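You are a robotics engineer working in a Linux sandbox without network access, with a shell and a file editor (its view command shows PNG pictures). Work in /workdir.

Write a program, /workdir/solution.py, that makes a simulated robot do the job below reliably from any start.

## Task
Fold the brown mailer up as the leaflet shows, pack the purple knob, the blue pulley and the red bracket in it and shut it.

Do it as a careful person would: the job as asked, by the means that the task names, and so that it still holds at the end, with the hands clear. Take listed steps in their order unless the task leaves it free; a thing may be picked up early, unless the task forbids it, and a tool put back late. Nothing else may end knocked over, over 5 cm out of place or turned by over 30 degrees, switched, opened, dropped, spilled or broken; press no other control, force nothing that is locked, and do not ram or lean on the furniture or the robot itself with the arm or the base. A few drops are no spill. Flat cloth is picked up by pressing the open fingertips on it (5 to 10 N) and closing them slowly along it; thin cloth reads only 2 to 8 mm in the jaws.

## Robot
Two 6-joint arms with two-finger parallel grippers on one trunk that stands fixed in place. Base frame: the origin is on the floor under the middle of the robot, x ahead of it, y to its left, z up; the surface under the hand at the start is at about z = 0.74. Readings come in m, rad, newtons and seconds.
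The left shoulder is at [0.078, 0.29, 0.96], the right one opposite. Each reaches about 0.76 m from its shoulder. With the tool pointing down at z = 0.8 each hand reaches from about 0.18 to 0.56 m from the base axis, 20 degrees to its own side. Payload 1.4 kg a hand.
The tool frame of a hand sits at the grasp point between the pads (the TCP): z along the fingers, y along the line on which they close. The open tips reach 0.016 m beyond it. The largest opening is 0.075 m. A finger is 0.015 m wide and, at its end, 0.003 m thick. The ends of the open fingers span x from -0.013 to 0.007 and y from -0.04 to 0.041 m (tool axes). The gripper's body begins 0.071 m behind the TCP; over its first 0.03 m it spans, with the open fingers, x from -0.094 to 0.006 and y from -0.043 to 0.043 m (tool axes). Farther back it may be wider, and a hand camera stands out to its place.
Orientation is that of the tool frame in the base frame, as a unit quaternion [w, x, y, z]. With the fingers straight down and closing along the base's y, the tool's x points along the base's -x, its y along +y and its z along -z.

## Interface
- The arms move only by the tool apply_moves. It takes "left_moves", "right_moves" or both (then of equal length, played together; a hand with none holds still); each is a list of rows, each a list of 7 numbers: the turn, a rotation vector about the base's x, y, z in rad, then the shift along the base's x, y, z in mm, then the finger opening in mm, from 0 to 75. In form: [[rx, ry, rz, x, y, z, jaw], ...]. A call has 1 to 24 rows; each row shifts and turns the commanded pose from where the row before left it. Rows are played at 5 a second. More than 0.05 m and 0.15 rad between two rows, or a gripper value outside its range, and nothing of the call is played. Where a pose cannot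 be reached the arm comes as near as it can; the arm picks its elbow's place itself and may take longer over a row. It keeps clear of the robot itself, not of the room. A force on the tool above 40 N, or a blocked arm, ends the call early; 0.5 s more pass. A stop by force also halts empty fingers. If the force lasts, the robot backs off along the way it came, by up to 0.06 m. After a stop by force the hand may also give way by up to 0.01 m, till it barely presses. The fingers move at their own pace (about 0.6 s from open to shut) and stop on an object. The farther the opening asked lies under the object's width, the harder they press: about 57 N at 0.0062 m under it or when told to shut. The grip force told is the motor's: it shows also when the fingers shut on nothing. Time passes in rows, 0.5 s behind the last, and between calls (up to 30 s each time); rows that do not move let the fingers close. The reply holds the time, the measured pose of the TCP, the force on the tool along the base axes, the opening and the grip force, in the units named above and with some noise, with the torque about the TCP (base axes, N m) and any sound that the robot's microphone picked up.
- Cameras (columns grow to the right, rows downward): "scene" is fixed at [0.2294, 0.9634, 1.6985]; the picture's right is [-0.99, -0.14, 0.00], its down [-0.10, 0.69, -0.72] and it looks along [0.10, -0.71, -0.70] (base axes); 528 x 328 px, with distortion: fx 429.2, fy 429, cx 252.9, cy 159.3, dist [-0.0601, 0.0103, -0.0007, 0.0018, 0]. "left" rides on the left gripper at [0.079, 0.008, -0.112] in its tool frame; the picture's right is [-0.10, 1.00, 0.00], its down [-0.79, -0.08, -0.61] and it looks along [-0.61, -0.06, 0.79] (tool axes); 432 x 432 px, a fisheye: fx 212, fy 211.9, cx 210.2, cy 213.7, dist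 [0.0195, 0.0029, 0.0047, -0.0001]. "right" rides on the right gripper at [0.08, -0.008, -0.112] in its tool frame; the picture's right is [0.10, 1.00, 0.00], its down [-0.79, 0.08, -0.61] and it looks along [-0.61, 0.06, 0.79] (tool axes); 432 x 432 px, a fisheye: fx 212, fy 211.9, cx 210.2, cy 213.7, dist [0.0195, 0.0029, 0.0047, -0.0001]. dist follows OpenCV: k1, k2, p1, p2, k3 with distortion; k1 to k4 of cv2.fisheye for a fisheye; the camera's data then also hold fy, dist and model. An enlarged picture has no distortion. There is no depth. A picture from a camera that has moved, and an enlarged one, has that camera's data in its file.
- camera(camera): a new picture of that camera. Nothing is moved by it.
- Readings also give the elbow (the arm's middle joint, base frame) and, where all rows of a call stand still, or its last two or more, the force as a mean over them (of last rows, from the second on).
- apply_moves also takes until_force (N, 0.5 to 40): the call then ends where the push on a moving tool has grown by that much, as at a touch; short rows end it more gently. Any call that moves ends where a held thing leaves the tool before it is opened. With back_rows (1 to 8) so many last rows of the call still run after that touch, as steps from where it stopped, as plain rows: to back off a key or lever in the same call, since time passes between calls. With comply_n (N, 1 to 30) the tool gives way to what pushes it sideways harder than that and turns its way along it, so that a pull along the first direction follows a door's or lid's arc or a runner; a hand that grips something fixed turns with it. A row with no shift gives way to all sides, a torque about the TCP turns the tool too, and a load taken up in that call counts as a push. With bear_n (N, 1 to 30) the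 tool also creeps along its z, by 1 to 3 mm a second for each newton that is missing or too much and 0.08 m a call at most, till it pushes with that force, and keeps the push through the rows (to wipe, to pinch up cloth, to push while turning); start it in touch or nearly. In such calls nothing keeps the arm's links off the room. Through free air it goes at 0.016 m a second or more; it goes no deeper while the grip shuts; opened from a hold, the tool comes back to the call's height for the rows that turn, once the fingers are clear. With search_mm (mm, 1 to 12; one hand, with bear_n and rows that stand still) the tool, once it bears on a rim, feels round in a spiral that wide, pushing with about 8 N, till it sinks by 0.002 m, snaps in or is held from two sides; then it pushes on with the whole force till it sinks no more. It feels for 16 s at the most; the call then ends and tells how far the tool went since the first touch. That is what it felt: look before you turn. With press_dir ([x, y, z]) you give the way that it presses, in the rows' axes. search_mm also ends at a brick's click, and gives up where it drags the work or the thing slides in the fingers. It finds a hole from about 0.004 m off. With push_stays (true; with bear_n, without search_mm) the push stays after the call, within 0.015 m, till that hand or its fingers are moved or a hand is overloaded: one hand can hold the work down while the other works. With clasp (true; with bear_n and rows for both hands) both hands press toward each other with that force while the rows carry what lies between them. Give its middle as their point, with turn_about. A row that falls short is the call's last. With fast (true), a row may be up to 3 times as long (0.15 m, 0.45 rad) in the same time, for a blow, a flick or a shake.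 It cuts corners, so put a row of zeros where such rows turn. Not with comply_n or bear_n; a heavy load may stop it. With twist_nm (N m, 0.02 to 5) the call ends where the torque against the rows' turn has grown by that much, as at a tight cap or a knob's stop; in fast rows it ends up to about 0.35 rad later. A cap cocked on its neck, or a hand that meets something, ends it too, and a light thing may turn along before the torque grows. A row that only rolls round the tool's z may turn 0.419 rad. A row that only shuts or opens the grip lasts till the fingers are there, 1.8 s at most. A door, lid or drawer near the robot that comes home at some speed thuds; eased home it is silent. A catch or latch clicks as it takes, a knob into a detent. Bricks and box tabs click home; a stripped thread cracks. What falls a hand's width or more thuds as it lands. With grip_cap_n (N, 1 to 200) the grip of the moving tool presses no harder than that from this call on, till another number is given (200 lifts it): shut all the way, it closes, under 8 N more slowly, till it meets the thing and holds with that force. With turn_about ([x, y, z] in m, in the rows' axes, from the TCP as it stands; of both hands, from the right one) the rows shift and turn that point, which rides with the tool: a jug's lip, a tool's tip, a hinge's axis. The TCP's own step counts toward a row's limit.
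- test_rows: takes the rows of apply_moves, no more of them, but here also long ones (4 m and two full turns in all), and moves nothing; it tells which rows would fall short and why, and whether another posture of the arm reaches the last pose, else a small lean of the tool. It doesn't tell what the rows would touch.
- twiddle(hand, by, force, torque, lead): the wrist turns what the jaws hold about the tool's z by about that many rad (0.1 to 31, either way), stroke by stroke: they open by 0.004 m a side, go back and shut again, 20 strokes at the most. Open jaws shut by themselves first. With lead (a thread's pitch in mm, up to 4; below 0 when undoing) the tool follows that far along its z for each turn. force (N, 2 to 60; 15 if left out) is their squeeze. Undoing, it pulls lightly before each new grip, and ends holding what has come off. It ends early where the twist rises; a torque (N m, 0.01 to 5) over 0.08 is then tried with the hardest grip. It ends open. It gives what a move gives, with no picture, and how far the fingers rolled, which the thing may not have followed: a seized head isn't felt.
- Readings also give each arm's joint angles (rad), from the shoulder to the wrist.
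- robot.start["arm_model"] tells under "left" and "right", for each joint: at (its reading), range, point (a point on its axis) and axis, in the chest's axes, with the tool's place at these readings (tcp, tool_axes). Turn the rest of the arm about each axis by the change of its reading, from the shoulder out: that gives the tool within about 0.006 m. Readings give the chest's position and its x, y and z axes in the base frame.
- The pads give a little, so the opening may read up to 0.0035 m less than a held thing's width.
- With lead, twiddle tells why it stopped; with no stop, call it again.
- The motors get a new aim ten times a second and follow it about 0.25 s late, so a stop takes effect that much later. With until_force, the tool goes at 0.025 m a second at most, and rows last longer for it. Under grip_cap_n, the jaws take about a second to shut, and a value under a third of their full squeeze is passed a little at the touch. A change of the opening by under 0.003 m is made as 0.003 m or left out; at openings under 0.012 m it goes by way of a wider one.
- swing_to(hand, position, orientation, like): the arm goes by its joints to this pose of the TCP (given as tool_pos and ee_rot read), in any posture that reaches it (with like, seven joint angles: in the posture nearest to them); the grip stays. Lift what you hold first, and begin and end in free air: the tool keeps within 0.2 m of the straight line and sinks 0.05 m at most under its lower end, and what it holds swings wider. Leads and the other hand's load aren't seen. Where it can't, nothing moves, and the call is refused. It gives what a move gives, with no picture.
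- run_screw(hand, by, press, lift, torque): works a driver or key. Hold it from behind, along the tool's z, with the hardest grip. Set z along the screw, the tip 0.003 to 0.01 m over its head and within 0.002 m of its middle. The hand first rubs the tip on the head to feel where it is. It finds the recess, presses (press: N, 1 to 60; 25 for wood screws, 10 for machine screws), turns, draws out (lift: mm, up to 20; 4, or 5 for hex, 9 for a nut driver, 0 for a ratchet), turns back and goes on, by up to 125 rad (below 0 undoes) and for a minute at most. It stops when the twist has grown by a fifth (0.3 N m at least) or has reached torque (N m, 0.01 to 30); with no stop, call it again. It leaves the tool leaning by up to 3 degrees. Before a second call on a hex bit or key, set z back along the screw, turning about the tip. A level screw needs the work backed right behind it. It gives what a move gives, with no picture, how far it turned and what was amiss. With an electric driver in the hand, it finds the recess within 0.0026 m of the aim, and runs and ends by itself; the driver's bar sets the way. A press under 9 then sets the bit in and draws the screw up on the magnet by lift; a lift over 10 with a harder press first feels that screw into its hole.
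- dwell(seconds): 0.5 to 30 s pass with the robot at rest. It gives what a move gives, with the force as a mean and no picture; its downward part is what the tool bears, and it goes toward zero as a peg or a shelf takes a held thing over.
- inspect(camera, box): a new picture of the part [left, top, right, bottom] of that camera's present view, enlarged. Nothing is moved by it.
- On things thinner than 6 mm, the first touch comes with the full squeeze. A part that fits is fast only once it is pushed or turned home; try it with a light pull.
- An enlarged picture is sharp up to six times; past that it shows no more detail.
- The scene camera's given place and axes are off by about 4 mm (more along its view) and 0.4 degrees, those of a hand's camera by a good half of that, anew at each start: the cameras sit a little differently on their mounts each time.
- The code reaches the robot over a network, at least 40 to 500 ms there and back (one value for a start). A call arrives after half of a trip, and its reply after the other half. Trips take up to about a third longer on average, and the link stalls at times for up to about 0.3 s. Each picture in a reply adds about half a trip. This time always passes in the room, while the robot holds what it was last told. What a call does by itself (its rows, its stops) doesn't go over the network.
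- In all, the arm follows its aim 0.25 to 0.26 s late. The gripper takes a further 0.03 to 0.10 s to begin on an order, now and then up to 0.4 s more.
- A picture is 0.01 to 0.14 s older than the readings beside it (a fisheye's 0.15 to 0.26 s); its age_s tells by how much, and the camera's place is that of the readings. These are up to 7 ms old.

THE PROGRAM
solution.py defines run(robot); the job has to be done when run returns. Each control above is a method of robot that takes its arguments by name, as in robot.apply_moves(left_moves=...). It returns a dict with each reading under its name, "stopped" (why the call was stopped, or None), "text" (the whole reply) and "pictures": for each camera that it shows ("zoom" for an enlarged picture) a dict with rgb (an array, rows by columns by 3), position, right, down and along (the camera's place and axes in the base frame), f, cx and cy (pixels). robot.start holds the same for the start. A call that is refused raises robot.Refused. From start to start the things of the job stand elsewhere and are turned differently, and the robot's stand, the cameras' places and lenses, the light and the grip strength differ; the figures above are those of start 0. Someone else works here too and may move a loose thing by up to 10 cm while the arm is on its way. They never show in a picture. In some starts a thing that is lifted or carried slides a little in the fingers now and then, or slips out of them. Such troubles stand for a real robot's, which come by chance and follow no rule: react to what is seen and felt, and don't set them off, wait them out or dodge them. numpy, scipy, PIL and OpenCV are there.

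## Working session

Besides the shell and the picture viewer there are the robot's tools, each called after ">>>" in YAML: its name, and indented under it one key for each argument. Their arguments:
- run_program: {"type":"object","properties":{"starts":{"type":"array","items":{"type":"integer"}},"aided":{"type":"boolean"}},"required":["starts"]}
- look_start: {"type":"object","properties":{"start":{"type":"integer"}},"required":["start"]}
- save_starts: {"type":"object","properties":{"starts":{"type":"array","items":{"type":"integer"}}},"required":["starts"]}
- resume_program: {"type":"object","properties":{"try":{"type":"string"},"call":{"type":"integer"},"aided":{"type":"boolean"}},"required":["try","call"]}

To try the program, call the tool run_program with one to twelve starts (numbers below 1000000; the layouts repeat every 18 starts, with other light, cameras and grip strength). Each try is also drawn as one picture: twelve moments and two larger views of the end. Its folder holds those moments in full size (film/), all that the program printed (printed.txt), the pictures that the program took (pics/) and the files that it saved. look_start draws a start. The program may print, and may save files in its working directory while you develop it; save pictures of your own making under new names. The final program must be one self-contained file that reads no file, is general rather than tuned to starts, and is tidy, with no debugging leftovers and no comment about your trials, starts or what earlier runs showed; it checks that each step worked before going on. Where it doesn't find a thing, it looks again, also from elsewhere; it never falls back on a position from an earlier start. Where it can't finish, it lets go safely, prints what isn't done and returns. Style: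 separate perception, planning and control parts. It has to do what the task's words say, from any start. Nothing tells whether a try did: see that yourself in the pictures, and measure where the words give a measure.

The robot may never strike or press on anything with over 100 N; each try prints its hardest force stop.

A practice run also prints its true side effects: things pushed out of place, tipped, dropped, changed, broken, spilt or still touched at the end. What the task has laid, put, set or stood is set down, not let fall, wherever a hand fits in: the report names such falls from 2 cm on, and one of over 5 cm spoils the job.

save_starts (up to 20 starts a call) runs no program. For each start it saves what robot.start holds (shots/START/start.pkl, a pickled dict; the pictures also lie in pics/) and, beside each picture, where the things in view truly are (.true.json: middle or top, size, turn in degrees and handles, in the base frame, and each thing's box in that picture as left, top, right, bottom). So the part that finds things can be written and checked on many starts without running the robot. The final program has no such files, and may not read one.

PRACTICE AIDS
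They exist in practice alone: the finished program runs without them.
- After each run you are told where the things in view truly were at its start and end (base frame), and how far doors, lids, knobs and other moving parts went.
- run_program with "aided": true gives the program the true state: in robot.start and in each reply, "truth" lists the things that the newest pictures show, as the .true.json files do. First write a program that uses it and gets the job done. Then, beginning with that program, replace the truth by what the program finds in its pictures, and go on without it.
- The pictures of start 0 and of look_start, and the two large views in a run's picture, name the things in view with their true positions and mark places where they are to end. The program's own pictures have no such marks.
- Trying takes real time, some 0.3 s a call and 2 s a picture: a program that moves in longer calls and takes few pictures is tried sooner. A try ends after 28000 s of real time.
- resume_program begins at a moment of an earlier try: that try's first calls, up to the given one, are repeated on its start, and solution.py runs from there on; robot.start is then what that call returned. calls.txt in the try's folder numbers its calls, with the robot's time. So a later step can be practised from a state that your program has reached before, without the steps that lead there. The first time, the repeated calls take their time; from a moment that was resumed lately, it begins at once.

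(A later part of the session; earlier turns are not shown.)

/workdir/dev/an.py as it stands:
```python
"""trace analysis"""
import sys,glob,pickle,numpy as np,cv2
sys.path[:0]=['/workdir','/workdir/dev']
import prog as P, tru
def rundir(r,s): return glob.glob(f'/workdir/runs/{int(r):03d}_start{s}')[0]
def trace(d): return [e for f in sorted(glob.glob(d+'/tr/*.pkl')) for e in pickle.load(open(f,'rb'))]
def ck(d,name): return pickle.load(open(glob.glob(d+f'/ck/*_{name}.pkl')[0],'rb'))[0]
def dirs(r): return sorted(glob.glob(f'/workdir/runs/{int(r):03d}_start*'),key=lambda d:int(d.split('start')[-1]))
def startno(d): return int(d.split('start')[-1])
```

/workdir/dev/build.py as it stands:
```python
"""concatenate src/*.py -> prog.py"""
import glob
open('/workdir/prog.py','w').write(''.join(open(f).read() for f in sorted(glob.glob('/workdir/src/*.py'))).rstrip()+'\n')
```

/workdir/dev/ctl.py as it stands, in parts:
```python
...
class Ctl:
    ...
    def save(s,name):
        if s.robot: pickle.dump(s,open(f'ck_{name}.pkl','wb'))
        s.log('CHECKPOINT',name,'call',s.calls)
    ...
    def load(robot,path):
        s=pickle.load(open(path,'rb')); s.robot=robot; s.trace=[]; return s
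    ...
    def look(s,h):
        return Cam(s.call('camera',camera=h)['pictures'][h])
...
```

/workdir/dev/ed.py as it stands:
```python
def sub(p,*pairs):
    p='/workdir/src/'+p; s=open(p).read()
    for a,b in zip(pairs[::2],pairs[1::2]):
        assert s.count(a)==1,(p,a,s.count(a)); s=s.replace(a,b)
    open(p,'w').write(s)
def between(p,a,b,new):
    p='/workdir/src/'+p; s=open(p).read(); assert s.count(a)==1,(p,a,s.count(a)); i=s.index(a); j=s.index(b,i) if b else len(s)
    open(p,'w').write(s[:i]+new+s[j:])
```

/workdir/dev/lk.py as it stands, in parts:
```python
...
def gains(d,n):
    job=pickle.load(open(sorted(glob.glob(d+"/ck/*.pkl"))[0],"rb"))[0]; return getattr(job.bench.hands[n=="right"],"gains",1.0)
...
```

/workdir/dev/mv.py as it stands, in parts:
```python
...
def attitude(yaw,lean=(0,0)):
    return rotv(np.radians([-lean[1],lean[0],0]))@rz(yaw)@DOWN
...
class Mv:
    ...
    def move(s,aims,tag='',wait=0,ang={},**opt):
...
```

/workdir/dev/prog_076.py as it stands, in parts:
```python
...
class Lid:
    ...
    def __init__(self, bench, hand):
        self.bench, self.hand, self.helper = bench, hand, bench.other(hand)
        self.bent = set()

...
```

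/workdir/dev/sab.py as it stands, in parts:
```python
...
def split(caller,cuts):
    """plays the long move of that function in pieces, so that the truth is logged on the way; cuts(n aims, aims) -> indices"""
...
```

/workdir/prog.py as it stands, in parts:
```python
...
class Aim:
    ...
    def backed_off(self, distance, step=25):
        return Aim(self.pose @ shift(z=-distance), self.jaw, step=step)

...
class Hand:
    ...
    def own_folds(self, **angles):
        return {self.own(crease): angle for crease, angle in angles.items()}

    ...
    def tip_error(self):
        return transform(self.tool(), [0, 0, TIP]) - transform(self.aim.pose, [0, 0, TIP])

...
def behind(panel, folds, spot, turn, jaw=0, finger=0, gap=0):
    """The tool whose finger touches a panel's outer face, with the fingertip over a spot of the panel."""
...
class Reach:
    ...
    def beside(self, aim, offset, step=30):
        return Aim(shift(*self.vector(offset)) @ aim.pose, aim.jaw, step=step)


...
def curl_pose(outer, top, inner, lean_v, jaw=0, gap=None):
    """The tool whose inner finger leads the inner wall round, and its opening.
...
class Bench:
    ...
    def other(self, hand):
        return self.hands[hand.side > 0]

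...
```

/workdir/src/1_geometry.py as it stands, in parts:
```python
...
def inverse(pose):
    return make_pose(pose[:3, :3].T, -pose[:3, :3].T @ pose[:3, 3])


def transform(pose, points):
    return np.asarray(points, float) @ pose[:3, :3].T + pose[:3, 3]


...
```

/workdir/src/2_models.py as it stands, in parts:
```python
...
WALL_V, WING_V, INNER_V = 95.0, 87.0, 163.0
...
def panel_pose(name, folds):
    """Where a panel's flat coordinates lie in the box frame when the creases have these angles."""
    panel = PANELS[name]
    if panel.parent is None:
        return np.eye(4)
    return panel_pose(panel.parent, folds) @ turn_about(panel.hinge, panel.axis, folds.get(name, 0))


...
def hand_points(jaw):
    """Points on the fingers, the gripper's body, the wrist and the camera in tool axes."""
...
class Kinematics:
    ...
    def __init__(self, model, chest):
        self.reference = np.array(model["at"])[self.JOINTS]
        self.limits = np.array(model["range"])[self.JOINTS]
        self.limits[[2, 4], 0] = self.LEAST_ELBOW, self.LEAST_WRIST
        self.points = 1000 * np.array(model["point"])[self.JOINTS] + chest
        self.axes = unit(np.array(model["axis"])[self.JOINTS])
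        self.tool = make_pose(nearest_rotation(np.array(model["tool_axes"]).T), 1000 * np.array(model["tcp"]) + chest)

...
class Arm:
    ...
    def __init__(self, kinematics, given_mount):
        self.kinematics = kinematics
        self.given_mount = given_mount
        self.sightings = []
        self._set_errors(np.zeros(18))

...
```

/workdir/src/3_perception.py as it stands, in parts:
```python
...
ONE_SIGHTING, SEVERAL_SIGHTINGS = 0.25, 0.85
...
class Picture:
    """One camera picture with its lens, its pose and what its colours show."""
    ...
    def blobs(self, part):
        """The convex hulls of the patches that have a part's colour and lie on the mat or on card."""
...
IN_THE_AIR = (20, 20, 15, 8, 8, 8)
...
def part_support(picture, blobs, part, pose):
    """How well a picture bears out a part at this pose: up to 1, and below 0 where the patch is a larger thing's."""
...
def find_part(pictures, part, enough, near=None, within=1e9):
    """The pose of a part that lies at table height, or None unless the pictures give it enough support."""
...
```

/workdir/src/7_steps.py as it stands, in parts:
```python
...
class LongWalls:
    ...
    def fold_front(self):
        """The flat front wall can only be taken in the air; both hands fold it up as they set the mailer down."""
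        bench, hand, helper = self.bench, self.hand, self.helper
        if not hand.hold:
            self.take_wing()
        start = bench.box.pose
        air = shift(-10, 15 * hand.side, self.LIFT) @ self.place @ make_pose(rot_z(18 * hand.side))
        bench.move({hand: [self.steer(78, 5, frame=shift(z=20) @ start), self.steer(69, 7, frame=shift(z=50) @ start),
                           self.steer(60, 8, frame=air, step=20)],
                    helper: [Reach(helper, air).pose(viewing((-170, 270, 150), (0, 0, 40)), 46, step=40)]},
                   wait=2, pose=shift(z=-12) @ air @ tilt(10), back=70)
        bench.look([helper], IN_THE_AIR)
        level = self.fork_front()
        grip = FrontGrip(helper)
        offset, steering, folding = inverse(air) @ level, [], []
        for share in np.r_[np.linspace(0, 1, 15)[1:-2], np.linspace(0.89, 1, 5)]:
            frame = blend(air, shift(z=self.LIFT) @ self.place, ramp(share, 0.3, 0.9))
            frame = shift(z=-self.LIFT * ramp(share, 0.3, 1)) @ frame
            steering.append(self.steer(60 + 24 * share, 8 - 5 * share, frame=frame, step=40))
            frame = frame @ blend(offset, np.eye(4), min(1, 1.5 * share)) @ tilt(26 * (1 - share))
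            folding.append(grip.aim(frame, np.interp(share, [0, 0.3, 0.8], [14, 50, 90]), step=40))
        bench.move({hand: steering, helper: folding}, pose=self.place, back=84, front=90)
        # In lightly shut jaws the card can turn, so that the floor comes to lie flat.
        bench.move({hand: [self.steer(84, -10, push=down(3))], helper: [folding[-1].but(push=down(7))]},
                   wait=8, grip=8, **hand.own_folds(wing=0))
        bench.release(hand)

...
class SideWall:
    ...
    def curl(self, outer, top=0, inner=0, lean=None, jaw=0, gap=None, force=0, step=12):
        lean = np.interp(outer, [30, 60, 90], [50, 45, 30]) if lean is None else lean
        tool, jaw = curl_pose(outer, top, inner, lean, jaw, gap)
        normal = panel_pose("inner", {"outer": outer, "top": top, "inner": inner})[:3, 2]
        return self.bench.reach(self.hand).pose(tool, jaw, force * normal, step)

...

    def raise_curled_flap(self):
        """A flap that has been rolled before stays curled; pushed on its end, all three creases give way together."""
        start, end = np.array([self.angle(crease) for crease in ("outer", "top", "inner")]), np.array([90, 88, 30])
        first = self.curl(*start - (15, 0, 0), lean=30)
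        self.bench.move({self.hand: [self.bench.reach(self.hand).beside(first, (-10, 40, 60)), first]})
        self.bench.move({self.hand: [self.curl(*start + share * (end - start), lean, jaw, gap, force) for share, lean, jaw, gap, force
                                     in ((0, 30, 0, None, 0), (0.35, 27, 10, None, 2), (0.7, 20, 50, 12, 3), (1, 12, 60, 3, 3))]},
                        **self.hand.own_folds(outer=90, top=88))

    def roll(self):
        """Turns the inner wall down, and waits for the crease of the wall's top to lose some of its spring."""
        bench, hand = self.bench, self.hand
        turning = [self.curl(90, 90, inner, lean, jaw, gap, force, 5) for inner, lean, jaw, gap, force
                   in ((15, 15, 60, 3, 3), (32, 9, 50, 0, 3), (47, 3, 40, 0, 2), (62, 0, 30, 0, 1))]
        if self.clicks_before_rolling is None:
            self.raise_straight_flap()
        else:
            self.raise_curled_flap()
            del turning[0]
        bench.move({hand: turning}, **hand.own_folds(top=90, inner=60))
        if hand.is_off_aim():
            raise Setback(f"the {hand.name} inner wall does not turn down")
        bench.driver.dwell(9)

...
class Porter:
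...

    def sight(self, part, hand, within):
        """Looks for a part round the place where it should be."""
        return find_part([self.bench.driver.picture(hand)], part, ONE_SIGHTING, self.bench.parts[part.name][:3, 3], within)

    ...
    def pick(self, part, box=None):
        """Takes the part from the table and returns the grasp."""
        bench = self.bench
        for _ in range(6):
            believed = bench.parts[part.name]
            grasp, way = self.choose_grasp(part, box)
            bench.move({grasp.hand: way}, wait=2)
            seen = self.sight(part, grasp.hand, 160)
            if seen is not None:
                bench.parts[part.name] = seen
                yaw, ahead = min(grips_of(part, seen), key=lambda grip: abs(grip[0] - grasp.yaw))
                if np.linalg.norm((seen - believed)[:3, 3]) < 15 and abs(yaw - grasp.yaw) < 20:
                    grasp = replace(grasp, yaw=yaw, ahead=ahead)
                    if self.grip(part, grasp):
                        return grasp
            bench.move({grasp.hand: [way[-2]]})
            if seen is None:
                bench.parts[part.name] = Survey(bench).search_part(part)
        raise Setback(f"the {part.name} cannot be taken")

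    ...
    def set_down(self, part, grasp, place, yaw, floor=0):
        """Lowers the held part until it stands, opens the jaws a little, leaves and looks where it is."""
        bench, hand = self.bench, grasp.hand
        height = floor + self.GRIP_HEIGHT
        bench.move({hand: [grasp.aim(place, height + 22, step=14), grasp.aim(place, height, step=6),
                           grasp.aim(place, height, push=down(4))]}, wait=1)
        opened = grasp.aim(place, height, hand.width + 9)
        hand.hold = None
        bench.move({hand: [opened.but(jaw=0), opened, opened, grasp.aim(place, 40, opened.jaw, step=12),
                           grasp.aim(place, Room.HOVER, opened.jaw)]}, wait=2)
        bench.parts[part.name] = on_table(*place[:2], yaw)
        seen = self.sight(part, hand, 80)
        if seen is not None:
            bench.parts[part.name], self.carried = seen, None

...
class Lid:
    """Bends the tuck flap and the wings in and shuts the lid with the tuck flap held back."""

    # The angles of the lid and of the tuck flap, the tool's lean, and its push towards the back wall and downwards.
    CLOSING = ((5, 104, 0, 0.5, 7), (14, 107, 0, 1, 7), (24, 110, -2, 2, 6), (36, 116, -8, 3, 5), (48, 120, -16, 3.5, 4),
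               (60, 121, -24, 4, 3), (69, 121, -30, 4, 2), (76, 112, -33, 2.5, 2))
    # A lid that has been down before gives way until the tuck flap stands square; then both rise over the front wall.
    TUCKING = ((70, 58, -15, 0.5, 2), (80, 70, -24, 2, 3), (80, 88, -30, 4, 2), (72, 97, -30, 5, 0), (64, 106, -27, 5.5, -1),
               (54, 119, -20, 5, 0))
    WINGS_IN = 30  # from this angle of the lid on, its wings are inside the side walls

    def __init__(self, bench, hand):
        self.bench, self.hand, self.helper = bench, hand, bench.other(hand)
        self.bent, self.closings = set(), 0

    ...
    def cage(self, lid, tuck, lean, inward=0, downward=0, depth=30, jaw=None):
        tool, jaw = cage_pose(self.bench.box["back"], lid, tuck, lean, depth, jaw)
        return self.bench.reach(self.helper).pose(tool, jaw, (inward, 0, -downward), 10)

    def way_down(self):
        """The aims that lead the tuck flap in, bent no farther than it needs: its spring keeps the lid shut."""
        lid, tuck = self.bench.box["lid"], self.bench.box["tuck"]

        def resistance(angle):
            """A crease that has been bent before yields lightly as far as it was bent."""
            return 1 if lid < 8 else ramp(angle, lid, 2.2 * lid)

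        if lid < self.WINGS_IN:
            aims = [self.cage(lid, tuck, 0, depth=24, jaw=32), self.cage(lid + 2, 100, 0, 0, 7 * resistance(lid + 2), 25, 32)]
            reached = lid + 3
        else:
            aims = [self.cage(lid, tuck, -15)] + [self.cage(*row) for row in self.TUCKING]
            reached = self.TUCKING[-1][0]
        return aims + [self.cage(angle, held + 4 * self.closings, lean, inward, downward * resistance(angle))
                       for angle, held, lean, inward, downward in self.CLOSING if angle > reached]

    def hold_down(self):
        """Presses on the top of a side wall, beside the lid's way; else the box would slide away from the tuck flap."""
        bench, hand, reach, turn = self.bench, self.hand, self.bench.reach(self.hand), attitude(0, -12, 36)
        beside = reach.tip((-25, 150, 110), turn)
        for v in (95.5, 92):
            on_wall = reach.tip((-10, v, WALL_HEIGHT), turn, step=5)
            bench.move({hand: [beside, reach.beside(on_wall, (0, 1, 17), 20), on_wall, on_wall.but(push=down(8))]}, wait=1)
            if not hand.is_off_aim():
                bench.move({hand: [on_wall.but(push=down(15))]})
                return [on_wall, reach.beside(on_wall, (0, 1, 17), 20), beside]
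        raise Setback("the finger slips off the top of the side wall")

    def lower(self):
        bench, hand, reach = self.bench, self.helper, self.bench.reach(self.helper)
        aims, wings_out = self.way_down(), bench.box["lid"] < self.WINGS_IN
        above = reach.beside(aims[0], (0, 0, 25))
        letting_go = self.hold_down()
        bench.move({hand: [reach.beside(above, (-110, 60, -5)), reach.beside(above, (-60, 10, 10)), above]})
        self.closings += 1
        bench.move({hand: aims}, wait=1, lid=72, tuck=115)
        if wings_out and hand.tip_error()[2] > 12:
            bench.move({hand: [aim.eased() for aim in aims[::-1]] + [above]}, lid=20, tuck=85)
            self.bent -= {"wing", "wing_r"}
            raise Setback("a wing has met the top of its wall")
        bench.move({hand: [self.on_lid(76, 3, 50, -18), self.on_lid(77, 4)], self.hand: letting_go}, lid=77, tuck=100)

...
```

```bash
cd /workdir; awk '/^ONE_SIGHTING|^SEVERAL/{print}' src/*.py; grep -n "def find_part" -B48 -A32 src/3_perception.py | tail -90; python3 - <<'E'
import pickle,sys,numpy as np
sys.path.insert(0,'dev')
from PIL import Image
ims=[]
for n in (377,397,417,422,426,430):
    name,kw,r=pickle.load(open(f'runs/084_start213/rec/{n:04d}.pkl','rb'))
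    if name=='camera': ims.append(r['pictures'][kw['camera']]['rgb'])
    print(n,name)
for n in (376,379,396,399):
    name,kw,r=pickle.load(open(f'runs/084_start213/rec/{n:04d}.pkl','rb')); print(n,r['left_tool_pos'],r['left_ee_rot'],r['left_joint angles'],r['left_elbow'])
Image.fromarray(np.vstack([np.hstack(ims[:3]),np.hstack(ims[3:6])]).astype('uint8')).save('view/a.png')
E
```

```text
ONE_SIGHTING, SEVERAL_SIGHTINGS = 0.25, 0.85
251-
252-def scan_folds(pictures, box, creases):
253-    """Swings one crease after another through its range, and keeps the angles that plainly cover more card."""
254-    def score(option):
255-        return card_score(pictures, OUTLINE.polygons(option))
256-
257-    for _ in range(3):
258-        before = box
259-        for crease in creases:
260-            best = max((box.folded(**{crease: angle}) for angle in range(-40 if "ear" in crease else 0, 151, 10)), key=score)
261-            if score(best) > score(box) + PLAINLY_MORE * len(pictures):
262-                box = best
263-        if box is before:
264-            break
265-    return box
266-
267-
268-def refit_box(pictures, guess, pose_spread, creases, unsure):
269-    """Fits the box round a guess from several starts; on the table, the unsure creases may have any angle."""
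270-    fold_spreads = {crease: 12 if crease in unsure else 5 for crease in creases}
271-    free = unsure if pose_spread == ON_TABLE else []
272-
273-    def best(starts):
274-        return max((fit_box(pictures, start, pose_spread, fold_spreads) for start in starts), key=merit_of)
275-
276-    steps = [sign * spread * axis for spread, axis in zip(pose_spread, np.eye(3)) if spread > 5 for sign in (1, -1)]
277-    starts = [guess] + [guess.placed(shift(*step) @ guess.pose) for step in steps]
278-    starts += [guess.folded(**{crease: guess[crease] + angle}) for crease in unsure for angle in (12, -12)]
279-    sighting = best(starts + [scan_folds(pictures, guess, free)])
280-    for _ in range(2):
281-        if not convincing(sighting):
282-            guess = scan_folds(pictures, search_box(pictures, guess, (120, 120, 30), (20, 20, 10)), free)
283-            sighting = best([sighting.box, guess])
284-    scanned = scan_folds(pictures, sighting.box, free)
285-    return sighting if scanned is sighting.box else best([scanned])
286-
287-
288-def part_support(picture, blobs, part, pose):
289-    """How well a picture bears out a part at this pose: up to 1, and below 0 where the patch is a larger thing's."""
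290-    model = cv2.convexHull(picture.project(transform(pose, part.hull)).astype(np.float32)).reshape(-1, 2)
291-    area = cv2.contourArea(model)
292-    shared = [(cv2.intersectConvexConvex(model, blob)[0], cv2.contourArea(blob)) for blob in blobs]
293-    common, own = max([pair for pair in shared if pair[0] <= area * 1.01], default=(0, 0))
294-    if common <= 0:
295-        return 0.0
296-    return -0.6 * common / area if own > 1.6 * area else (common / (area + own - common)) ** 2
297-
298-
299:def find_part(pictures, part, enough, near=None, within=1e9):
300-    """The pose of a part that lies at table height, or None unless the pictures give it enough support."""
301-    views = [(picture, picture.blobs(part)) for picture in pictures]
302-    yaws = (0,) if part.grips is None else range(0, 360, 40)
303-
304-    def cost(guess):
305-        return -sum(part_support(picture, blobs, part, on_table(*guess)) for picture, blobs in views)
306-
307-    places = [picture.on_plane(blob.mean(0), TABLE + PART_HEIGHT / 2) for picture, blobs in views for blob in blobs]
308-    places = [place[:2] for place in places if place is not None and 120 < place[0] < 720 and abs(place[1]) < 680]
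309-    places = [place for place in places if near is None or np.linalg.norm(place - near[:2]) < within]
310-    if not places:
311-        return None
312-    place = min(places, key=lambda spot: cost((*spot, 0)))
313-    fits = []
314-    for yaw in yaws:
315-        first = np.r_[place, yaw]
316-        simplex = np.vstack([first, first + np.diag([6, 6, 15])])
317-        fits.append(minimize(cost, first, method="Nelder-Mead", options={"initial_simplex": simplex, "xatol": 0.3, "fatol": 1e-3}))
318-    best = min(fits, key=lambda fit: fit.fun)
319-    return on_table(*best.x) if -best.fun > enough else None
320-
321-
322-class TableMap:
323-    """A marked area of the table."""
324-
325-    CELL = 10.0
326-    ORIGIN = np.array([100.0, -800.0])
327-    CELLS = ORIGIN + CELL * np.stack(np.meshgrid(np.arange(75), np.arange(161), indexing="ij"), -1)
328-
329-    def __init__(self):
330-        self.marked = np.zeros(self.CELLS.shape[:2], bool)
331-
377 camera
397 camera
417 camera
422 camera
426 camera
430 camera
376 [0.3146, 0.4725, 0.8252] [0.283, -0.462, 0.821, 0.178] [-0.456, 0.04, 0.0, 2.564, -0.047, 1.944, 0.456] [0.0881, 0.3139, 1.2239]
379 [0.3126, 0.4724, 0.7607] [0.285, -0.463, 0.82, 0.178] [-0.459, 0.325, 0.0, 2.648, -0.421, 1.943, 0.452] [0.154, 0.3461, 1.21]
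396 [0.3161, 0.4743, 0.8277] [0.29, -0.463, 0.818, 0.179] [-0.459, 0.033, 0.0, 2.567, -0.058, 1.948, 0.456] [0.086, 0.313, 1.224]
399 [0.3133, 0.4733, 0.7601] [0.288, -0.464, 0.819, 0.179] [-0.459, 0.332, 0.0, 2.651, -0.438, 1.946, 0.454] [0.155, 0.3469, 1.2099]
```

View /workdir/view/a.png

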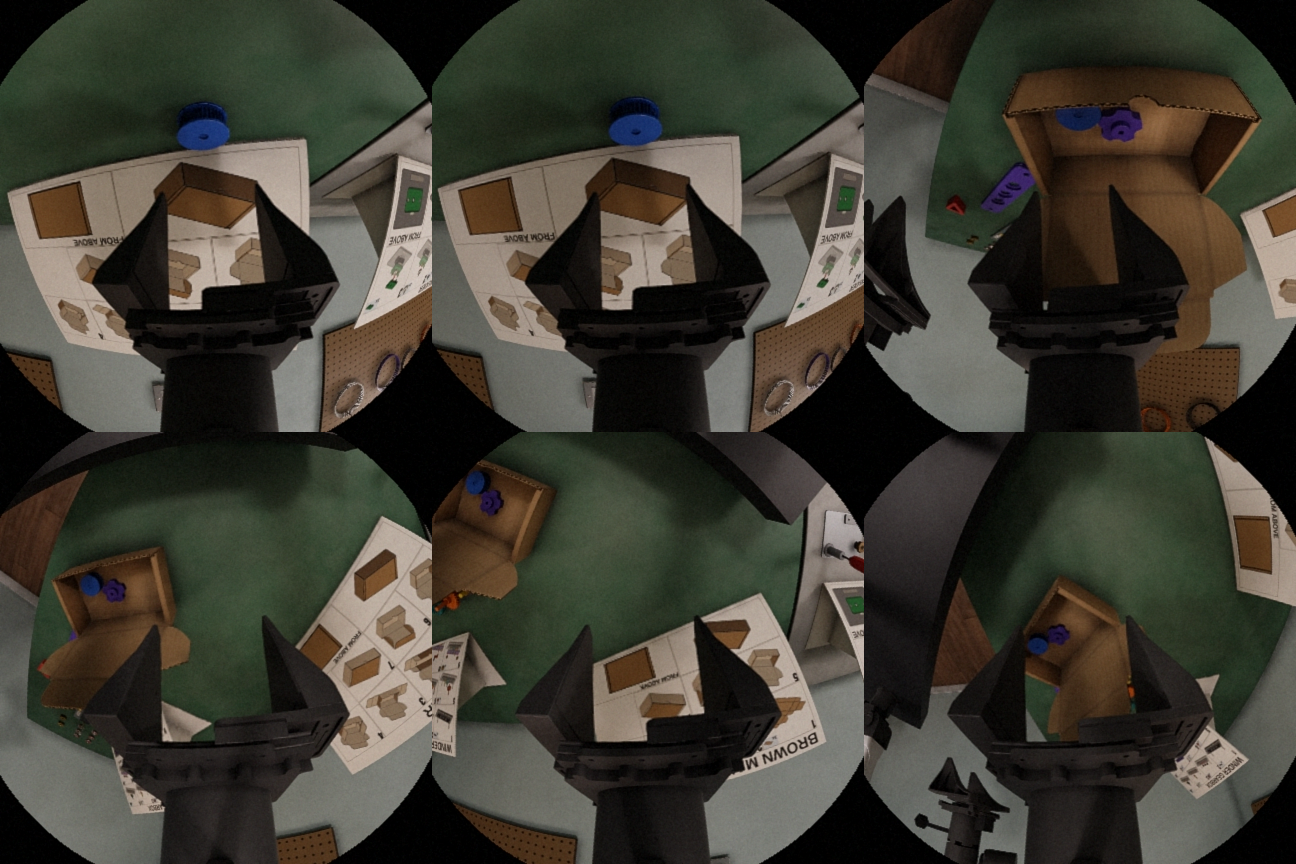

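```bash
cd /workdir; cat > dev/sdsup.py <<'E'
"""support of the sighting after each set_down"""
import sys,glob; sys.path.insert(0,'/workdir/dev')
import an,lk,numpy as np; P=an.P
from multiprocessing import Pool
def one(d):
    out=[]; last=None
    try: tr=an.trace(d)
    except Exception: return ''
    for i,e in enumerate(tr):
        if e['kind']=='raw' and last and last['tag'].startswith('set_down'):
            h=last['hands'][e['camera']]; pic=P.Picture(e['data'],h['camera'],lk.gains(d,e['camera']))
            best=(0,'none')
            for part in P.PARTS:
                if last['parts'][part.name] is None: continue
                pose=P.find_part([pic],part,-9,h['tool'][:3,3],80)
                nxt=next((x for x in tr[i+1:] if x['kind'] in('move','step','look')),None)
                if nxt and np.abs(nxt['parts'][part.name]-last['parts'][part.name]).max()>1:
                    s=0 if pose is None else P.part_support(pic,pic.blobs(part),part,pose)
                    out.append(f"{part.name.split()[1][0]}{'B' if abs(P.transform(P.inverse(last['box'][0]),h['tool'][:3,3])[1])<90 and last['box'][1].get('front',0)>80 else ''}:{s:.2f}")
        if e['kind']=='move': last=e
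        elif e['kind']=='raw': last=None
    s=int(d.split('start')[1]); return f"{d.split('/')[-1]}(L{s%18}) "+' '.join(out)
for o in Pool(2).map(one,[d for r in sys.argv[1:] for d in sorted(glob.glob(f'/workdir/runs/{int(r):03d}_*'))]): print(o)
E
python3 dev/sdsup.py 76 81 84; grep -n "def packing_grasp" -A16 src/5_planning.py; grep -n "^PARTS" -B16 -A8 src/2_models.py
```

```text
076_start237782(L2) k:0.80 p:0.91 b:0.78 kB:0.88 pB:0.25 bB:0.54
076_start281749(L13) k:0.81 b:0.66 b:0.61 kB:0.87 pB:0.35 bB:0.52
076_start334011(L3) p:0.94 b:0.80 b:0.77 kB:0.84 pB:0.29 bB:0.55
076_start352130(L14) k:0.85 p:0.87 b:0.73 kB:0.77 pB:0.36 bB:0.67
076_start357327(L9) k:0.83 b:0.73 kB:0.86 pB:0.34 bB:0.55
076_start438927(L15) k:0.86 p:0.94 b:0.64 b:0.68 kB:0.74 pB:0.30 bB:0.51
076_start461440(L10) k:0.86 p:0.91 b:0.75 kB:0.87 pB:0.34 bB:0.54
076_start495030(L12) p:0.76 b:0.79 kB:0.88 pB:0.36 bB:0.59
076_start518722(L16) k:0.82 p:0.97 b:0.73 kB:0.81 pB:0.33 bB:0.57
076_start548295(L15) k:0.86 p:0.91 b:0.63 b:0.72 kB:0.73 pB:0.38 bB:0.51
076_start64049(L5) k:0.85 p:0.96 b:0.73 kB:0.89 pB:0.34 bB:0.44
076_start889613(L17) p:0.94 b:0.79 kB:0.89 pB:0.19 bB:0.48
081_start177401(L11) k:0.78 p:0.91 b:0.77 kB:0.86 pB:0.38 bB:0.61
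081_start189854(L8) k:0.76 p:0.86 b:0.79 kB:0.86 pB:0.31 bB:0.82
081_start22273(L7) k:0.78 p:0.92 b:0.77 kB:0.88 pB:0.38 bB:0.68
081_start400620(L12) p:0.81 b:0.80
081_start455041(L1) k:0.80 p:0.95 b:0.77 kB:0.90 pB:0.31 bB:0.63
081_start533036(L2) k:0.84 p:0.92 b:0.71 kB:0.89 pB:0.41 bB:0.56
081_start536523(L15) k:0.84 p:0.93 b:0.62 b:0.64
081_start566752(L4) k:0.81 p:0.92 kB:0.89 pB:0.31 bB:0.43
081_start598641(L15) k:0.89 p:0.91 b:0.73 kB:0.72 pB:0.26 bB:0.65
081_start628812(L0) k:0.84 p:0.92 b:0.79 kB:0.87 pB:0.41 bB:0.80
081_start660019(L13) k:0.78 b:0.71 kB:0.86 pB:0.37 bB:0.69
081_start986244(L6) k:0.78 p:0.88 b:0.71 kB:0.83 pB:0.27 bB:0.49
084_start200(L2) k:0.78 p:0.89 b:0.79 kB:0.87 pB:0.34 bB:0.61
084_start201(L3) p:0.88 b:0.72 kB:0.88 pB:0.27 bB:0.56
084_start202(L4) k:0.79 p:0.85 kB:0.89 pB:0.33 bB:0.48
084_start206(L8) k:0.78 p:0.86 b:0.73
084_start207(L9) k:0.83 b:0.78
084_start209(L11) k:0.81 p:0.87 b:0.73 kB:0.89 pB:0.36 bB:0.60
084_start213(L15) k:0.87 p:0.90 b:0.60 b:0.70 kB:0.66 pB:0.21 bB:0.41
084_start215(L17) b:0.78 kB:0.86 pB:0.32 bB:0.57
084_start281749(L13) k:0.78 b:0.69 b:0.66 kB:0.89 pB:0.64 bB:0.62
084_start438927(L15) k:0.84 p:0.94 b:0.62 b:0.68 kB:0.74 pB:0.41 bB:0.50
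084_start495030(L12) p:0.87 b:0.77 kB:0.87 pB:0.27 bB:0.62
084_start536523(L15) k:0.86 p:0.91 b:0.63 b:0.71 kB:0.65 pB:0.27 bB:0.50
302:def packing_grasp(grasp, frame, slot):
303-    """The grasp that fits between the walls and the lid over a slot, and the place that the part gets by it."""
304-    placing = replace(grasp, yaw=heading(frame), lean=Room.PACKING_LEAN, cant=-0.12 * slot[1])
305-    tip_u = np.clip(slot[0] + placing.overreach(), -16, 7)
306-    return placing, transform(frame, (tip_u - placing.overreach(), slot[1], 0))
307-
308-
309-ANY_YAW = range(-100, 101, 20)
310-
311-
312-def grips_of(part, pose):
313-    """The tool's yaws in base axes at which a part can be held, each with its distance ahead."""
314-    if part.grips is None:
315-        return [(yaw, 0) for yaw in ANY_YAW]
316-    return [((heading(pose) + yaw + 180) % 360 - 180, ahead) for yaw, ahead in part.grips]
317-
318-
79-        return Box(pose, self.folds)
80-
81-
82-def prism(outline, low, high):
83-    return np.array([(x, y, z) for x, y in outline for z in (low, high)], float)
84-
85-
86-def disc(radius, low, high):
87-    return prism([(radius * cosd(a), radius * sind(a)) for a in range(0, 360, 20)], low, high)
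88-
89-
90-# hues: the part's range on a circle of 180; hull: its corners as it lies on the table;
91-# grips: the tool's turns about the part at which the pads meet parallel faces, each with the distance
92-# ahead of the part's middle (None: any turn, at the middle); slot: its place in the box.
93-Part = namedtuple("Part", "name hues hull grips slot")
94-PART_HEIGHT, PART_RADIUS = 20.0, 30.0
95:PARTS = (
96-    Part("purple knob", (119, 148), np.vstack([disc(22, 0, 10), disc(9, 10, 20)]), None, (4, -3)),
97-    Part("blue pulley", (99, 118), disc(21, 0, 20), None, (-19, -44)),
98-    Part("red bracket", (168, 186), prism([(-22, -22), (22, -22), (22, -14), (-14, 22), (-22, 22)], 0, 20),
99-         ((0, -18), (90, -18), (180, 18), (270, 18)), (-20, 44)),
100-)
101-
102-TIP = 16.0
103-TOOL_DOWN = np.diag([-1.0, 1.0, -1.0])
```

```bash
cd /workdir; python3 dev/pt.py 84 438927 0 900 | grep -B8 -A8 "arm was blocked" | cut -c1-190 | head -24; python3 dev/pt.py 84 536523 20 140 | grep -B5 -A2 "SETBACK" | cut -c1-190
```

```text
266 442s fold_ear:1842 T(389,116,0) d[8,-7,0,0,0,0] be166/-11 |L e1,-2,0 r0 w0.0 |R e-4,0,-3 r1 w8.5
269 452s fold_ear:1849 T(389,116,0) d[7,-7,0,0,0,0] be99/90 |L e1,-1,0 r0 w0.0 |R e-4,0,-3 r1 w8.5
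271 458s fold_ears:1865 T(389,116,0) d[8,-7,0,0,0,0] |L e-2,-2,1 r0 w0.0 |R e-4,0,-3 r1 w8.5
272 458s LOOK fold_ears:1865 T(389,116,0) d[8,-6,0,0,0,1] be99/90 fit 153 0.99
274 463s lift_flap:1888 T(389,116,0) d[7,-5,-1,-1,0,1] |L e-3,-5,-1 r1 w0.0 |R e0,-1,-1 r1 w8.5
276 465s lift_flap:1889 T(389,116,0) d[7,-6,-1,-1,0,1] |L e0,-1,1 r0 w0.0 |R e0,-1,-1 r1 w8.5
278 467s lift_flap:1890 T(390,119,0) d[8,-3,2,1,0,0] o20/28 t8/0 i7/0 |L e-3,0,-4 r1 w0.0 |R e-3,1,-2 r1 w8.5
280 470s lift_flap:1891 T(389,119,0) d[8,-3,2,1,0,0] o38/46 |L e-3,-2,-2 r1 w0.0 |R e-4,1,-2 r1 w8.5
   # 282 apply_moves stop stopped in row 8 (left hand): the arm was blocked; the commanded pose is now the measured one heard None 
282 472s lift_flap:1892 T(390,119,0) d[8,-3,0,0,0,0] o18/46 t2 i2 |L e0,0,0 r0 w0.0 |R e0,0,0 r0 w8.5
   # 282 SETBACK Setback('stopped in row 8 (left hand): the arm was blocked; the commanded pose is now the measured one')
284 475s withdraw:1489 T(390,119,0) d[8,-3,-1,0,0,0] |L e0,1,1 r0 w30.0
286 478s withdraw:1489 T(390,119,0) d[8,-3,0,0,0,0] |R e-2,1,-3 r1 w29.5
288 481s take_stock:1506 T(390,119,0) d[8,-3,0,0,0,0] |L e-1,0,0 r0 w30.0 |R e-2,-1,-3 r1 w29.5
292 483s LOOK take_stock:1506 T(390,119,0) d[8,-5,0,0,0,1] be99/90 fit 347 0.97
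294 490s slide_by_wall:2053 T(390,119,0) d[8,-5,0,0,0,1] |R e1,0,1 r0 w29.5
295 490s LOOK slide_by_wall:2053 T(390,119,0) d[10,-6,0,0,0,0] be99/91 fit 189 0.94
297 496s take_side_wall:2044 T(390,118,1) d[10,-8,1,0,0,1] |R e-2,-1,-1 r0 w8.5
299 497s slide_by_wall:2059 T(390,118,1) d[10,-7,1,0,0,1] |L e-3,-1,-1 r0 w30.0 |R e-2,-1,-1 r0 w8.5
106 147s pry_wing:1650 T(252,252,18) d[9,-16,0,0,0,0] |L e-1,0,-1 r0 w0.0 |R e1,3,5 r11 w46.4
108 147s LOOK pry_wing:1652 T(252,252,18) d[9,-15,0,0,0,0] fit 233 0.97
110 151s pry_wing:1661 T(252,252,18) d[9,-15,0,0,0,0] |L e-4,2,-3 r1 w0.0 |R e-4,-2,2 r15 w46.1
112 156s pry_wing:1666 T(252,252,18) d[9,-16,0,0,0,0] |L e-4,2,-2 r1 w0.0 |R e-4,0,-2 r16 w46.4
116 163s pry_wing:1669 T(255,251,20) d[11,-17,0,0,0,2] |R e10,-23,-9 r4 w0.0
   # 116 SETBACK Setback('the right hand missed the wing: it closed to 0.0 mm')
118 166s withdraw:1489 T(256,253,20) d[12,-15,1,0,0,3] |L e2,-4,0 r1 w29.8 |R e1,-2,-3 r0 w30.1
120 169s take_stock:1506 T(256,253,20) d[12,-16,1,0,0,3] |L e-2,0,1 r0 w29.8 |R e2,1,0 r0 w30.1
--
130 183s pry_wing:1666 T(256,253,20) d[7,-14,0,0,0,0] wR11/17 |L e-4,3,-2 r1 w0.0 |R e-2,-2,-2 r19 w46.1
134 190s pry_wing:1669 T(256,253,21) d[8,-15,0,0,0,0] wR35 |R e-4,1,1 r1 w2.2
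138 198s bring_to_place:1684 T(257,253,21) d[8,-15,0,0,0,1] |L e-7,2,1 r1 w0.0 |R e-3,0,2 r1 w2.2
   # 140 apply_moves stop stopped in row 3 (left hand): the force on the tool passed its limit at 40 N (the readings are from after the stop); the commanded pose is now the measured one hear
140 199s bring_to_place:1689 T(258,261,19) d[12,-8,1,0,0,-1] B3 |R e0,0,0 r0 w2.2
   # 140 SETBACK Setback('stopped in row 3 (left hand): the force on the tool passed its limit at 40 N (the readings are from after the stop); the commanded pose is now the measured one')
```

```bash
cd /workdir; python3 - <<'E'
import pickle,sys,numpy as np
np.set_printoptions(precision=2,suppress=True,linewidth=200)
def show(d,ns,h):
    for n in ns:
        name,kw,r=pickle.load(open(f'runs/{d}/rec/{n:04d}.pkl','rb'))
        if name=='apply_moves':
            print(n,r[h+'_tool_pos'],r[h+'_joint angles'],r[h+'_wrist_force'],r['stopped']); 
            if r['stopped']: print(np.array(kw[h+'_moves']))
        elif name=='test_rows': print(n,r['text'][:200])
show('084_start438927',range(277,285),'left')
show('084_start536523',range(137,141),'left')
E
grep -n "def pressing_floor" -A12 src/5_planning.py; grep -n "def highest_back" -A12 src/5_planning.py; grep -n "class Kinematics" -A62 src/2_models.py
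```

```text
277 every row is in reach
278 [0.3572, 0.3228, 0.7874] [-0.445, 0.709, 0.0, 1.923, 0.759, 0.731, -0.597] [2.5, 3.0, -3.4] None
279 every row is in reach
280 [0.3577, 0.3008, 0.8185] [-0.377, 0.564, 0.0, 1.997, 0.731, 0.74, -0.476] [1.1, 2.1, -2.3] None
281 every row is in reach
282 [0.3615, 0.3306, 0.7629] [-0.461, 0.791, 0.0, 1.895, 0.705, 0.735, -0.614] [0.3, 0.0, -0.7] stopped in row 8 (left hand): the arm was blocked; the commanded pose is now the measured one
[[ -0.02   0.     0.     2.26  10.17 -11.76   0.  ]
 [ -0.01  -0.    -0.    -0.09   7.73 -10.82   0.  ]
 [ -0.01  -0.    -0.    -0.08   7.74 -10.83   0.  ]
 [  0.01  -0.02  -0.     3.25   4.58 -12.34   0.  ]
 [  0.01   0.01  -0.    -1.31   4.18 -11.89   0.  ]
 [ -0.    -0.     0.    -0.05   2.54 -10.24   0.  ]
 [  0.     0.    -0.    -0.31   2.86 -10.56   0.  ]
 [  0.09   0.02   0.02  -7.43   9.44   9.87   0.  ]
 [  0.09   0.01   0.01  -3.    12.15   3.94   0.  ]
 [  0.09   0.01   0.01  -2.94  11.77   4.     0.  ]
 [  0.    -0.02  -0.01   5.54   5.3   24.4    0.  ]
 [ -0.    -0.     0.    -0.36   1.28  20.32   0.  ]
 [ -0.    -0.     0.    -0.4    1.29  20.29   0.  ]]
283 every row is in reach
284 [0.3477, 0.3842, 0.8082] [-0.606, 0.747, 0.0, 1.745, 1.045, 0.787, -0.82] [-1.0, -1.6, -1.4] None
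137 every row is in reach
138 [0.2691, 0.2688, 0.7591] [-0.058, 0.119, 0.0, 2.815, 0.017, 1.058, -1.602] [-2.6, 2.7, 23.0] None
139 every row is in reach
140 [0.2763, 0.2676, 0.7627] [-0.061, 0.11, 0.0, 2.812, 0.005, 1.044, -1.606] [0.5, 0.7, 2.0] stopped in row 3 (left hand): the force on the tool passed its limit at 40 N (the readings are from after the stop); the commanded pose is now the measured one
[[0. 0. 0. 0. 0. 0. 0.]
 [0. 0. 0. 0. 0. 0. 0.]
 [0. 0. 0. 0. 0. 0. 0.]
 [0. 0. 0. 0. 0. 0. 0.]
 [0. 0. 0. 0. 0. 0. 0.]
 [0. 0. 0. 0. 0. 0. 0.]
 [0. 0. 0. 0. 0. 0. 0.]
 [0. 0. 0. 0. 0. 0. 0.]
 [0. 0. 0. 0. 0. 0. 0.]
 [0. 0. 0. 0. 0. 0. 0.]
 [0. 0. 0. 0. 0. 0. 0.]
 [0. 0. 0. 0. 0. 0. 0.]
 [0. 0. 0. 0. 0. 0. 0.]]
195:def pressing_floor(hand, frame):
196-    """The way of holding the floor down that fits between the trunk and the rising lid."""
197-    return pressing(hand, frame, max(-30, 268 - frame[0, 3]), 0, attitude(-90, -12, 30), 13)
198-
199-
200-def highest_back(helper, frame):
201-    """How far the back wall can rise before the lid meets the motor that stands out of the helper's wrist."""
202-    _, points, axes = helper.kinematics.chain(helper.joints)
203-    u, _, z = transform(inverse(frame) @ helper.arm.base, points[4] + np.outer((46, -46), axes[4])).T
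204-    to_motor = np.degrees(np.arctan2(z, u - BACK_U)).min()
205-    return 92 if to_motor > 95 else to_motor - 13
206-
207-
200:def highest_back(helper, frame):
201-    """How far the back wall can rise before the lid meets the motor that stands out of the helper's wrist."""
202-    _, points, axes = helper.kinematics.chain(helper.joints)
203-    u, _, z = transform(inverse(frame) @ helper.arm.base, points[4] + np.outer((46, -46), axes[4])).T
204-    to_motor = np.degrees(np.arctan2(z, u - BACK_U)).min()
205-    return 92 if to_motor > 95 else to_motor - 13
206-
207-
208-@dataclass(frozen=True)
209-class Grasp:
210-    """How a hand stands on a part: its yaw in base axes, how far ahead of the part's middle, and its leans.
211-
212-    'lean' is toward the hand's camera, 'cant' to its left.
134:class Kinematics:
135-    """The six working joints of one arm, as its readings give them."""
136-
137-    JOINTS = [0, 1, 3, 4, 5, 6]
138-    # Nearer to these ends of their ranges, the elbow and the wrist lose a way to move.
139-    LEAST_ELBOW, LEAST_WRIST = np.radians(26), np.radians(8)
140-
141-    def __init__(self, model, chest):
142-        self.reference = np.array(model["at"])[self.JOINTS]
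143-        self.limits = np.array(model["range"])[self.JOINTS]
144-        self.limits[[2, 4], 0] = self.LEAST_ELBOW, self.LEAST_WRIST
145-        self.points = 1000 * np.array(model["point"])[self.JOINTS] + chest
146-        self.axes = unit(np.array(model["axis"])[self.JOINTS])
147-        self.tool = make_pose(nearest_rotation(np.array(model["tool_axes"]).T), 1000 * np.array(model["tcp"]) + chest)
148-
149-    def chain(self, joints):
150-        """The tool's pose, a point on each joint's axis and the axes."""
151-        turn, place = np.eye(3), np.zeros(3)
152-        points, axes = np.empty((6, 3)), np.empty((6, 3))
153-        for i, angle in enumerate(joints - self.reference):
154-            points[i], axes[i] = turn @ self.points[i] + place, turn @ self.axes[i]
155-            turn = turn @ rotation(self.axes[i] * angle)
156-            place = points[i] - turn @ self.points[i]
157-        return make_pose(turn, place) @ self.tool, points, axes
158-
159-    def forward(self, joints):
160-        return self.chain(joints)[0]
161-
162-    def tip_jacobian(self, joints):
163-        tool, points, axes = self.chain(joints)
164-        return np.cross(axes, transform(tool, [0, 0, TIP]) - points).T
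165-
166-    def solve(self, goal, joints, limits=None):
167-        """The joints nearest to a pose, and by how many mm and degrees they miss it.
168-
169-        At a joint's limit the fingertip keeps its place and the turn gives way.
170-        """
171-        low, high = (self.limits if limits is None else limits).T
172-        joints = np.clip(joints, low, high)
173-        weights = np.array([1, 1, 1, 25, 25, 25.0])
174-        for _ in range(40):
175-            tool, points, axes = self.chain(joints)
176-            tip = transform(tool, [0, 0, TIP])
177-            jacobian = np.hstack([np.cross(axes, tip - points), axes]).T * weights[:, None]
178-            error = np.r_[transform(goal, [0, 0, TIP]) - tip, turn_between(tool, goal)] * weights
179-            free = np.ones(6, bool)
180-            for _ in range(5):
181-                step, columns = np.zeros(6), jacobian[:, free]
182-                step[free] = np.linalg.solve(columns.T @ columns + 2 * np.eye(free.sum()), columns.T @ error)
183-                blocked = ((joints <= low) & (step < 0)) | ((joints >= high) & (step > 0))
184-                if not blocked.any():
185-                    break
186-                free[np.argmax(np.abs(step) * blocked)] = False
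187-            size = np.abs(step).max()
188-            if size < 2e-5:
189-                break
190-            joints = np.clip(joints + step * min(1, 0.25 / size), low, high)
191-        return joints, np.linalg.norm(error[:3]), np.degrees(np.linalg.norm(error[3:]) / 25)
192-
193-
194-class Arm:
195-    """Maps joint readings to where the tool and its camera truly are.
196-
```

```bash
cd /workdir; cat dev/ed.py; sed -n 1,30p src/1_geometry.py; grep -n "ONE_SIGHTING" src/*.py; grep -n -B2 "^ONE_SIGHTING" src/3_perception.py
```

```text
def sub(p,*pairs):
    p='/workdir/src/'+p; s=open(p).read()
    for a,b in zip(pairs[::2],pairs[1::2]):
        assert s.count(a)==1,(p,a,s.count(a)); s=s.replace(a,b)
    open(p,'w').write(s)
def between(p,a,b,new):
    p='/workdir/src/'+p; s=open(p).read(); assert s.count(a)==1,(p,a,s.count(a)); i=s.index(a); j=s.index(b,i) if b else len(s)
    open(p,'w').write(s[:i]+new+s[j:])
"""Folds a flat mailer into a box, packs three parts in it and shuts it.

Lengths are in mm, angles in degrees and forces in N unless a name says otherwise.
The box frame has its origin under the middle of the floor; u points to the lid,
v to the left and z up. Work on one side is written for the left hand and is
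mirrored for the right one.
"""
import itertools
import re
from collections import namedtuple
from dataclasses import dataclass, field, replace

import cv2
import numpy as np
from scipy.optimize import least_squares, minimize


class Setback(Exception):
    """A step did not do what it should have done."""


# ======================================================================================
# Geometry
# ======================================================================================

TABLE = 740.0
MIRROR = np.diag([1.0, -1.0, 1.0, 1.0])


def sind(angle):
src/3_perception.py:7:ONE_SIGHTING, SEVERAL_SIGHTINGS = 0.25, 0.85
src/7_steps.py:460:        return find_part([self.bench.driver.picture(hand)], part, ONE_SIGHTING, self.bench.parts[part.name][:3, 3], within)
5-CARD_COLOUR = np.array([1.22, 1.0, 0.73])
6-PLAINLY_MORE = 8
7:ONE_SIGHTING, SEVERAL_SIGHTINGS = 0.25, 0.85
```

```bash
cd /workdir; cat > /tmp/e1.py <<'E'
import sys; sys.path.insert(0,'/workdir/dev')
from ed import *
between('7_steps.py',"    CLOSING = ((5, 104, 0, 0.5, 7)","    def __init__(self, bench, hand):\n        self.bench, self.hand, self.helper = bench, hand, bench.other(hand)\n        self.bent",
'''    CLOSING = ((5, 110, 0, 0.1, 7), (14, 114, 0, 0.25, 7), (24, 118, -2, 0.5, 6), (36, 122, -8, 0.75, 5), (48, 124, -16, 0.9, 4),
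               (60, 124, -24, 1, 3), (69, 123, -30, 0.9, 3), (76, 112, -33, 0.5, 3))

''')
between('7_steps.py',"        if lid < self.WINGS_IN:\n","    def hold_down",
'''        closing = [self.cage(angle, held, lean, inward, downward * resistance(angle))
                   for angle, held, lean, inward, downward in self.CLOSING if angle > lid + 3]
        return [self.cage(lid, tuck, 0, depth=24, jaw=32), self.cage(lid + 2, 100, 0, 0, 7 * resistance(lid + 2), 25, 32)] + closing

''')
sub('7_steps.py',"self.bent, self.closings = set(), 0","self.bent = set()",
"        aims, wings_out = self.way_down(), bench.box[\"lid\"] < self.WINGS_IN\n","        aims = self.way_down()\n",
"        self.closings += 1\n","",
"if wings_out and hand.tip_error()[2] > 12:","if hand.tip_error()[2] > 35:",
'''        bench.look([helper], IN_THE_AIR)
        level, seated''','''        with suppress(Setback):  # this nearer look only refines the last one
            bench.look([helper], IN_THE_AIR)
        level, seated''',
'''    def sight(self, part, hand, within):''','''    def sight(self, part, hand, enough, within):''',
"part, ONE_SIGHTING, self.bench.parts","part, enough, self.bench.parts",
"self.sight(part, grasp.hand, 160)","self.sight(part, grasp.hand, ONE_SIGHTING, 160)",
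"self.sight(part, hand, 80)","self.sight(part, hand, HALF_HIDDEN, 80)")
sub('3_perception.py',"ONE_SIGHTING, SEVERAL_SIGHTINGS = 0.25, 0.85","HALF_HIDDEN, ONE_SIGHTING, SEVERAL_SIGHTINGS = 0.08, 0.25, 0.85  # the support that a part needs from the pictures")
sub('1_geometry.py',"from collections import namedtuple\n","from collections import namedtuple\nfrom contextlib import suppress\n")
between('7_steps.py',"    def raise_curled_flap","    def roll(self)",
'''    def raise_curled_flap(self):
        """A flap that has been rolled before stays curled: it passes between the open jaws while one finger raises the outer wall."""
        bench, hand, reach = self.bench, self.hand, self.bench.reach(self.hand)

        def push(outer, force=0, gap=0):
            folds = {"outer": outer}
            tool = behind("outer", folds, (-22, WALL_V + 48), attitude(0, -24, 40), 74, 1, gap)
            return reach.pose(tool, 74, force * panel_pose("outer", folds)[:3, 2], 12)

        start, top, inner = (self.angle(crease) for crease in ("outer", "top", "inner"))
        first = push(min(start, 50), gap=5)
        bench.move({hand: [reach.beside(first, (-30, 50, 90)), first.backed_off(60), first]})
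        bench.move({hand: [push(outer, 2) for outer in np.linspace(start, 90, 4)]
                    + [self.curl(90, top, inner, 30, 60, 0, 1), self.curl(90, 88, 30, 12, 60, 1, 3)]}, **hand.own_folds(outer=90, top=88))

''')
E
python3 /tmp/e1.py; python3 dev/build.py; grep -n "^WALL_V\|WALL_V" src/2_models.py | head -3; python3 - <<'E'
import sys; sys.path.insert(0,'/workdir'); import prog as P, numpy as np
np.set_printoptions(precision=0,suppress=True)
for outer in (35,48,62,76,90):
    f={'outer':outer,'top':52,'inner':26}
    t=P.behind('outer',f,(-22,P.WALL_V+48),P.attitude(0,-24,40),74,1,0)
    end=P.transform(P.panel_pose('inner',f),[[-22,P.INNER_V+52,0],[-22,P.INNER_V,0]])
    print(outer,'outer tip',P.transform(t,P.PAD_MIDDLE+[0,37,0]),'inner tip',P.transform(t,P.PAD_MIDDLE-[0,37,0]),'flap end, top',end[:,1:].ravel(),'end in tool',P.transform(P.inverse(t),end[0]),'lowest',P.transform(t,P.hand_points(74))[:,2].min().round(), 'max u',P.transform(t,P.hand_points(74))[:,0].max().round())
for a in ((90,52,26,30,60,0),(90,88,30,12,60,1),(90,90,32,9,50,0)):
    t,j=P.curl_pose(*a); print(a,round(j),P.transform(t,P.PAD_MIDDLE+[0,j/2,0]),P.transform(t,P.PAD_MIDDLE-[0,j/2,0]))
E
```

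```text
7:WALL_V, WING_V, INNER_V = 95.0, 87.0, 163.0
31:        "back_ear": ("back", WALL_V, ear),
32:        "front_ear": ("front", WALL_V, [(-u - 0.3, v) for u, v in ear[::-1]]),
35 outer tip [-22. 138.  22.] inner tip [-32.  81.  68.] flap end, top [127.  90. 148.  42.] end in tool [-25. -14. -23.] lowest 20.0 max u 41.0
48 outer tip [-22. 131.  32.] inner tip [-32.  74.  79.] flap end, top [107.  94. 137.  52.] end in tool [-21. -20. -11.] lowest 30.0 max u 41.0
62 outer tip [-22. 121.  40.] inner tip [-32.  64.  86.] flap end, top [ 84.  93. 124.  60.] end in tool [-16. -24.   2.] lowest 38.0 max u 41.0
76 outer tip [-22. 111.  44.] inner tip [-32.  54.  91.] flap end, top [ 62.  87. 109.  64.] end in tool [-11. -27.  17.] lowest 42.0 max u 41.0
90 outer tip [-22. 101.  46.] inner tip [-32.  44.  92.] flap end, top [43. 76. 93. 65.] end in tool [ -5. -26.  32.] lowest 44.0 max u 41.0
(90, 52, 26, 30, 60, 0) 55 [-16. 100.  50.] [-22.  53.  76.]
(90, 88, 30, 12, 60, 1) 49 [-20. 101.  33.] [-22.  53.  43.]
(90, 90, 32, 9, 50, 0) 46 [-21. 100.  33.] [-22.  54.  40.]
```

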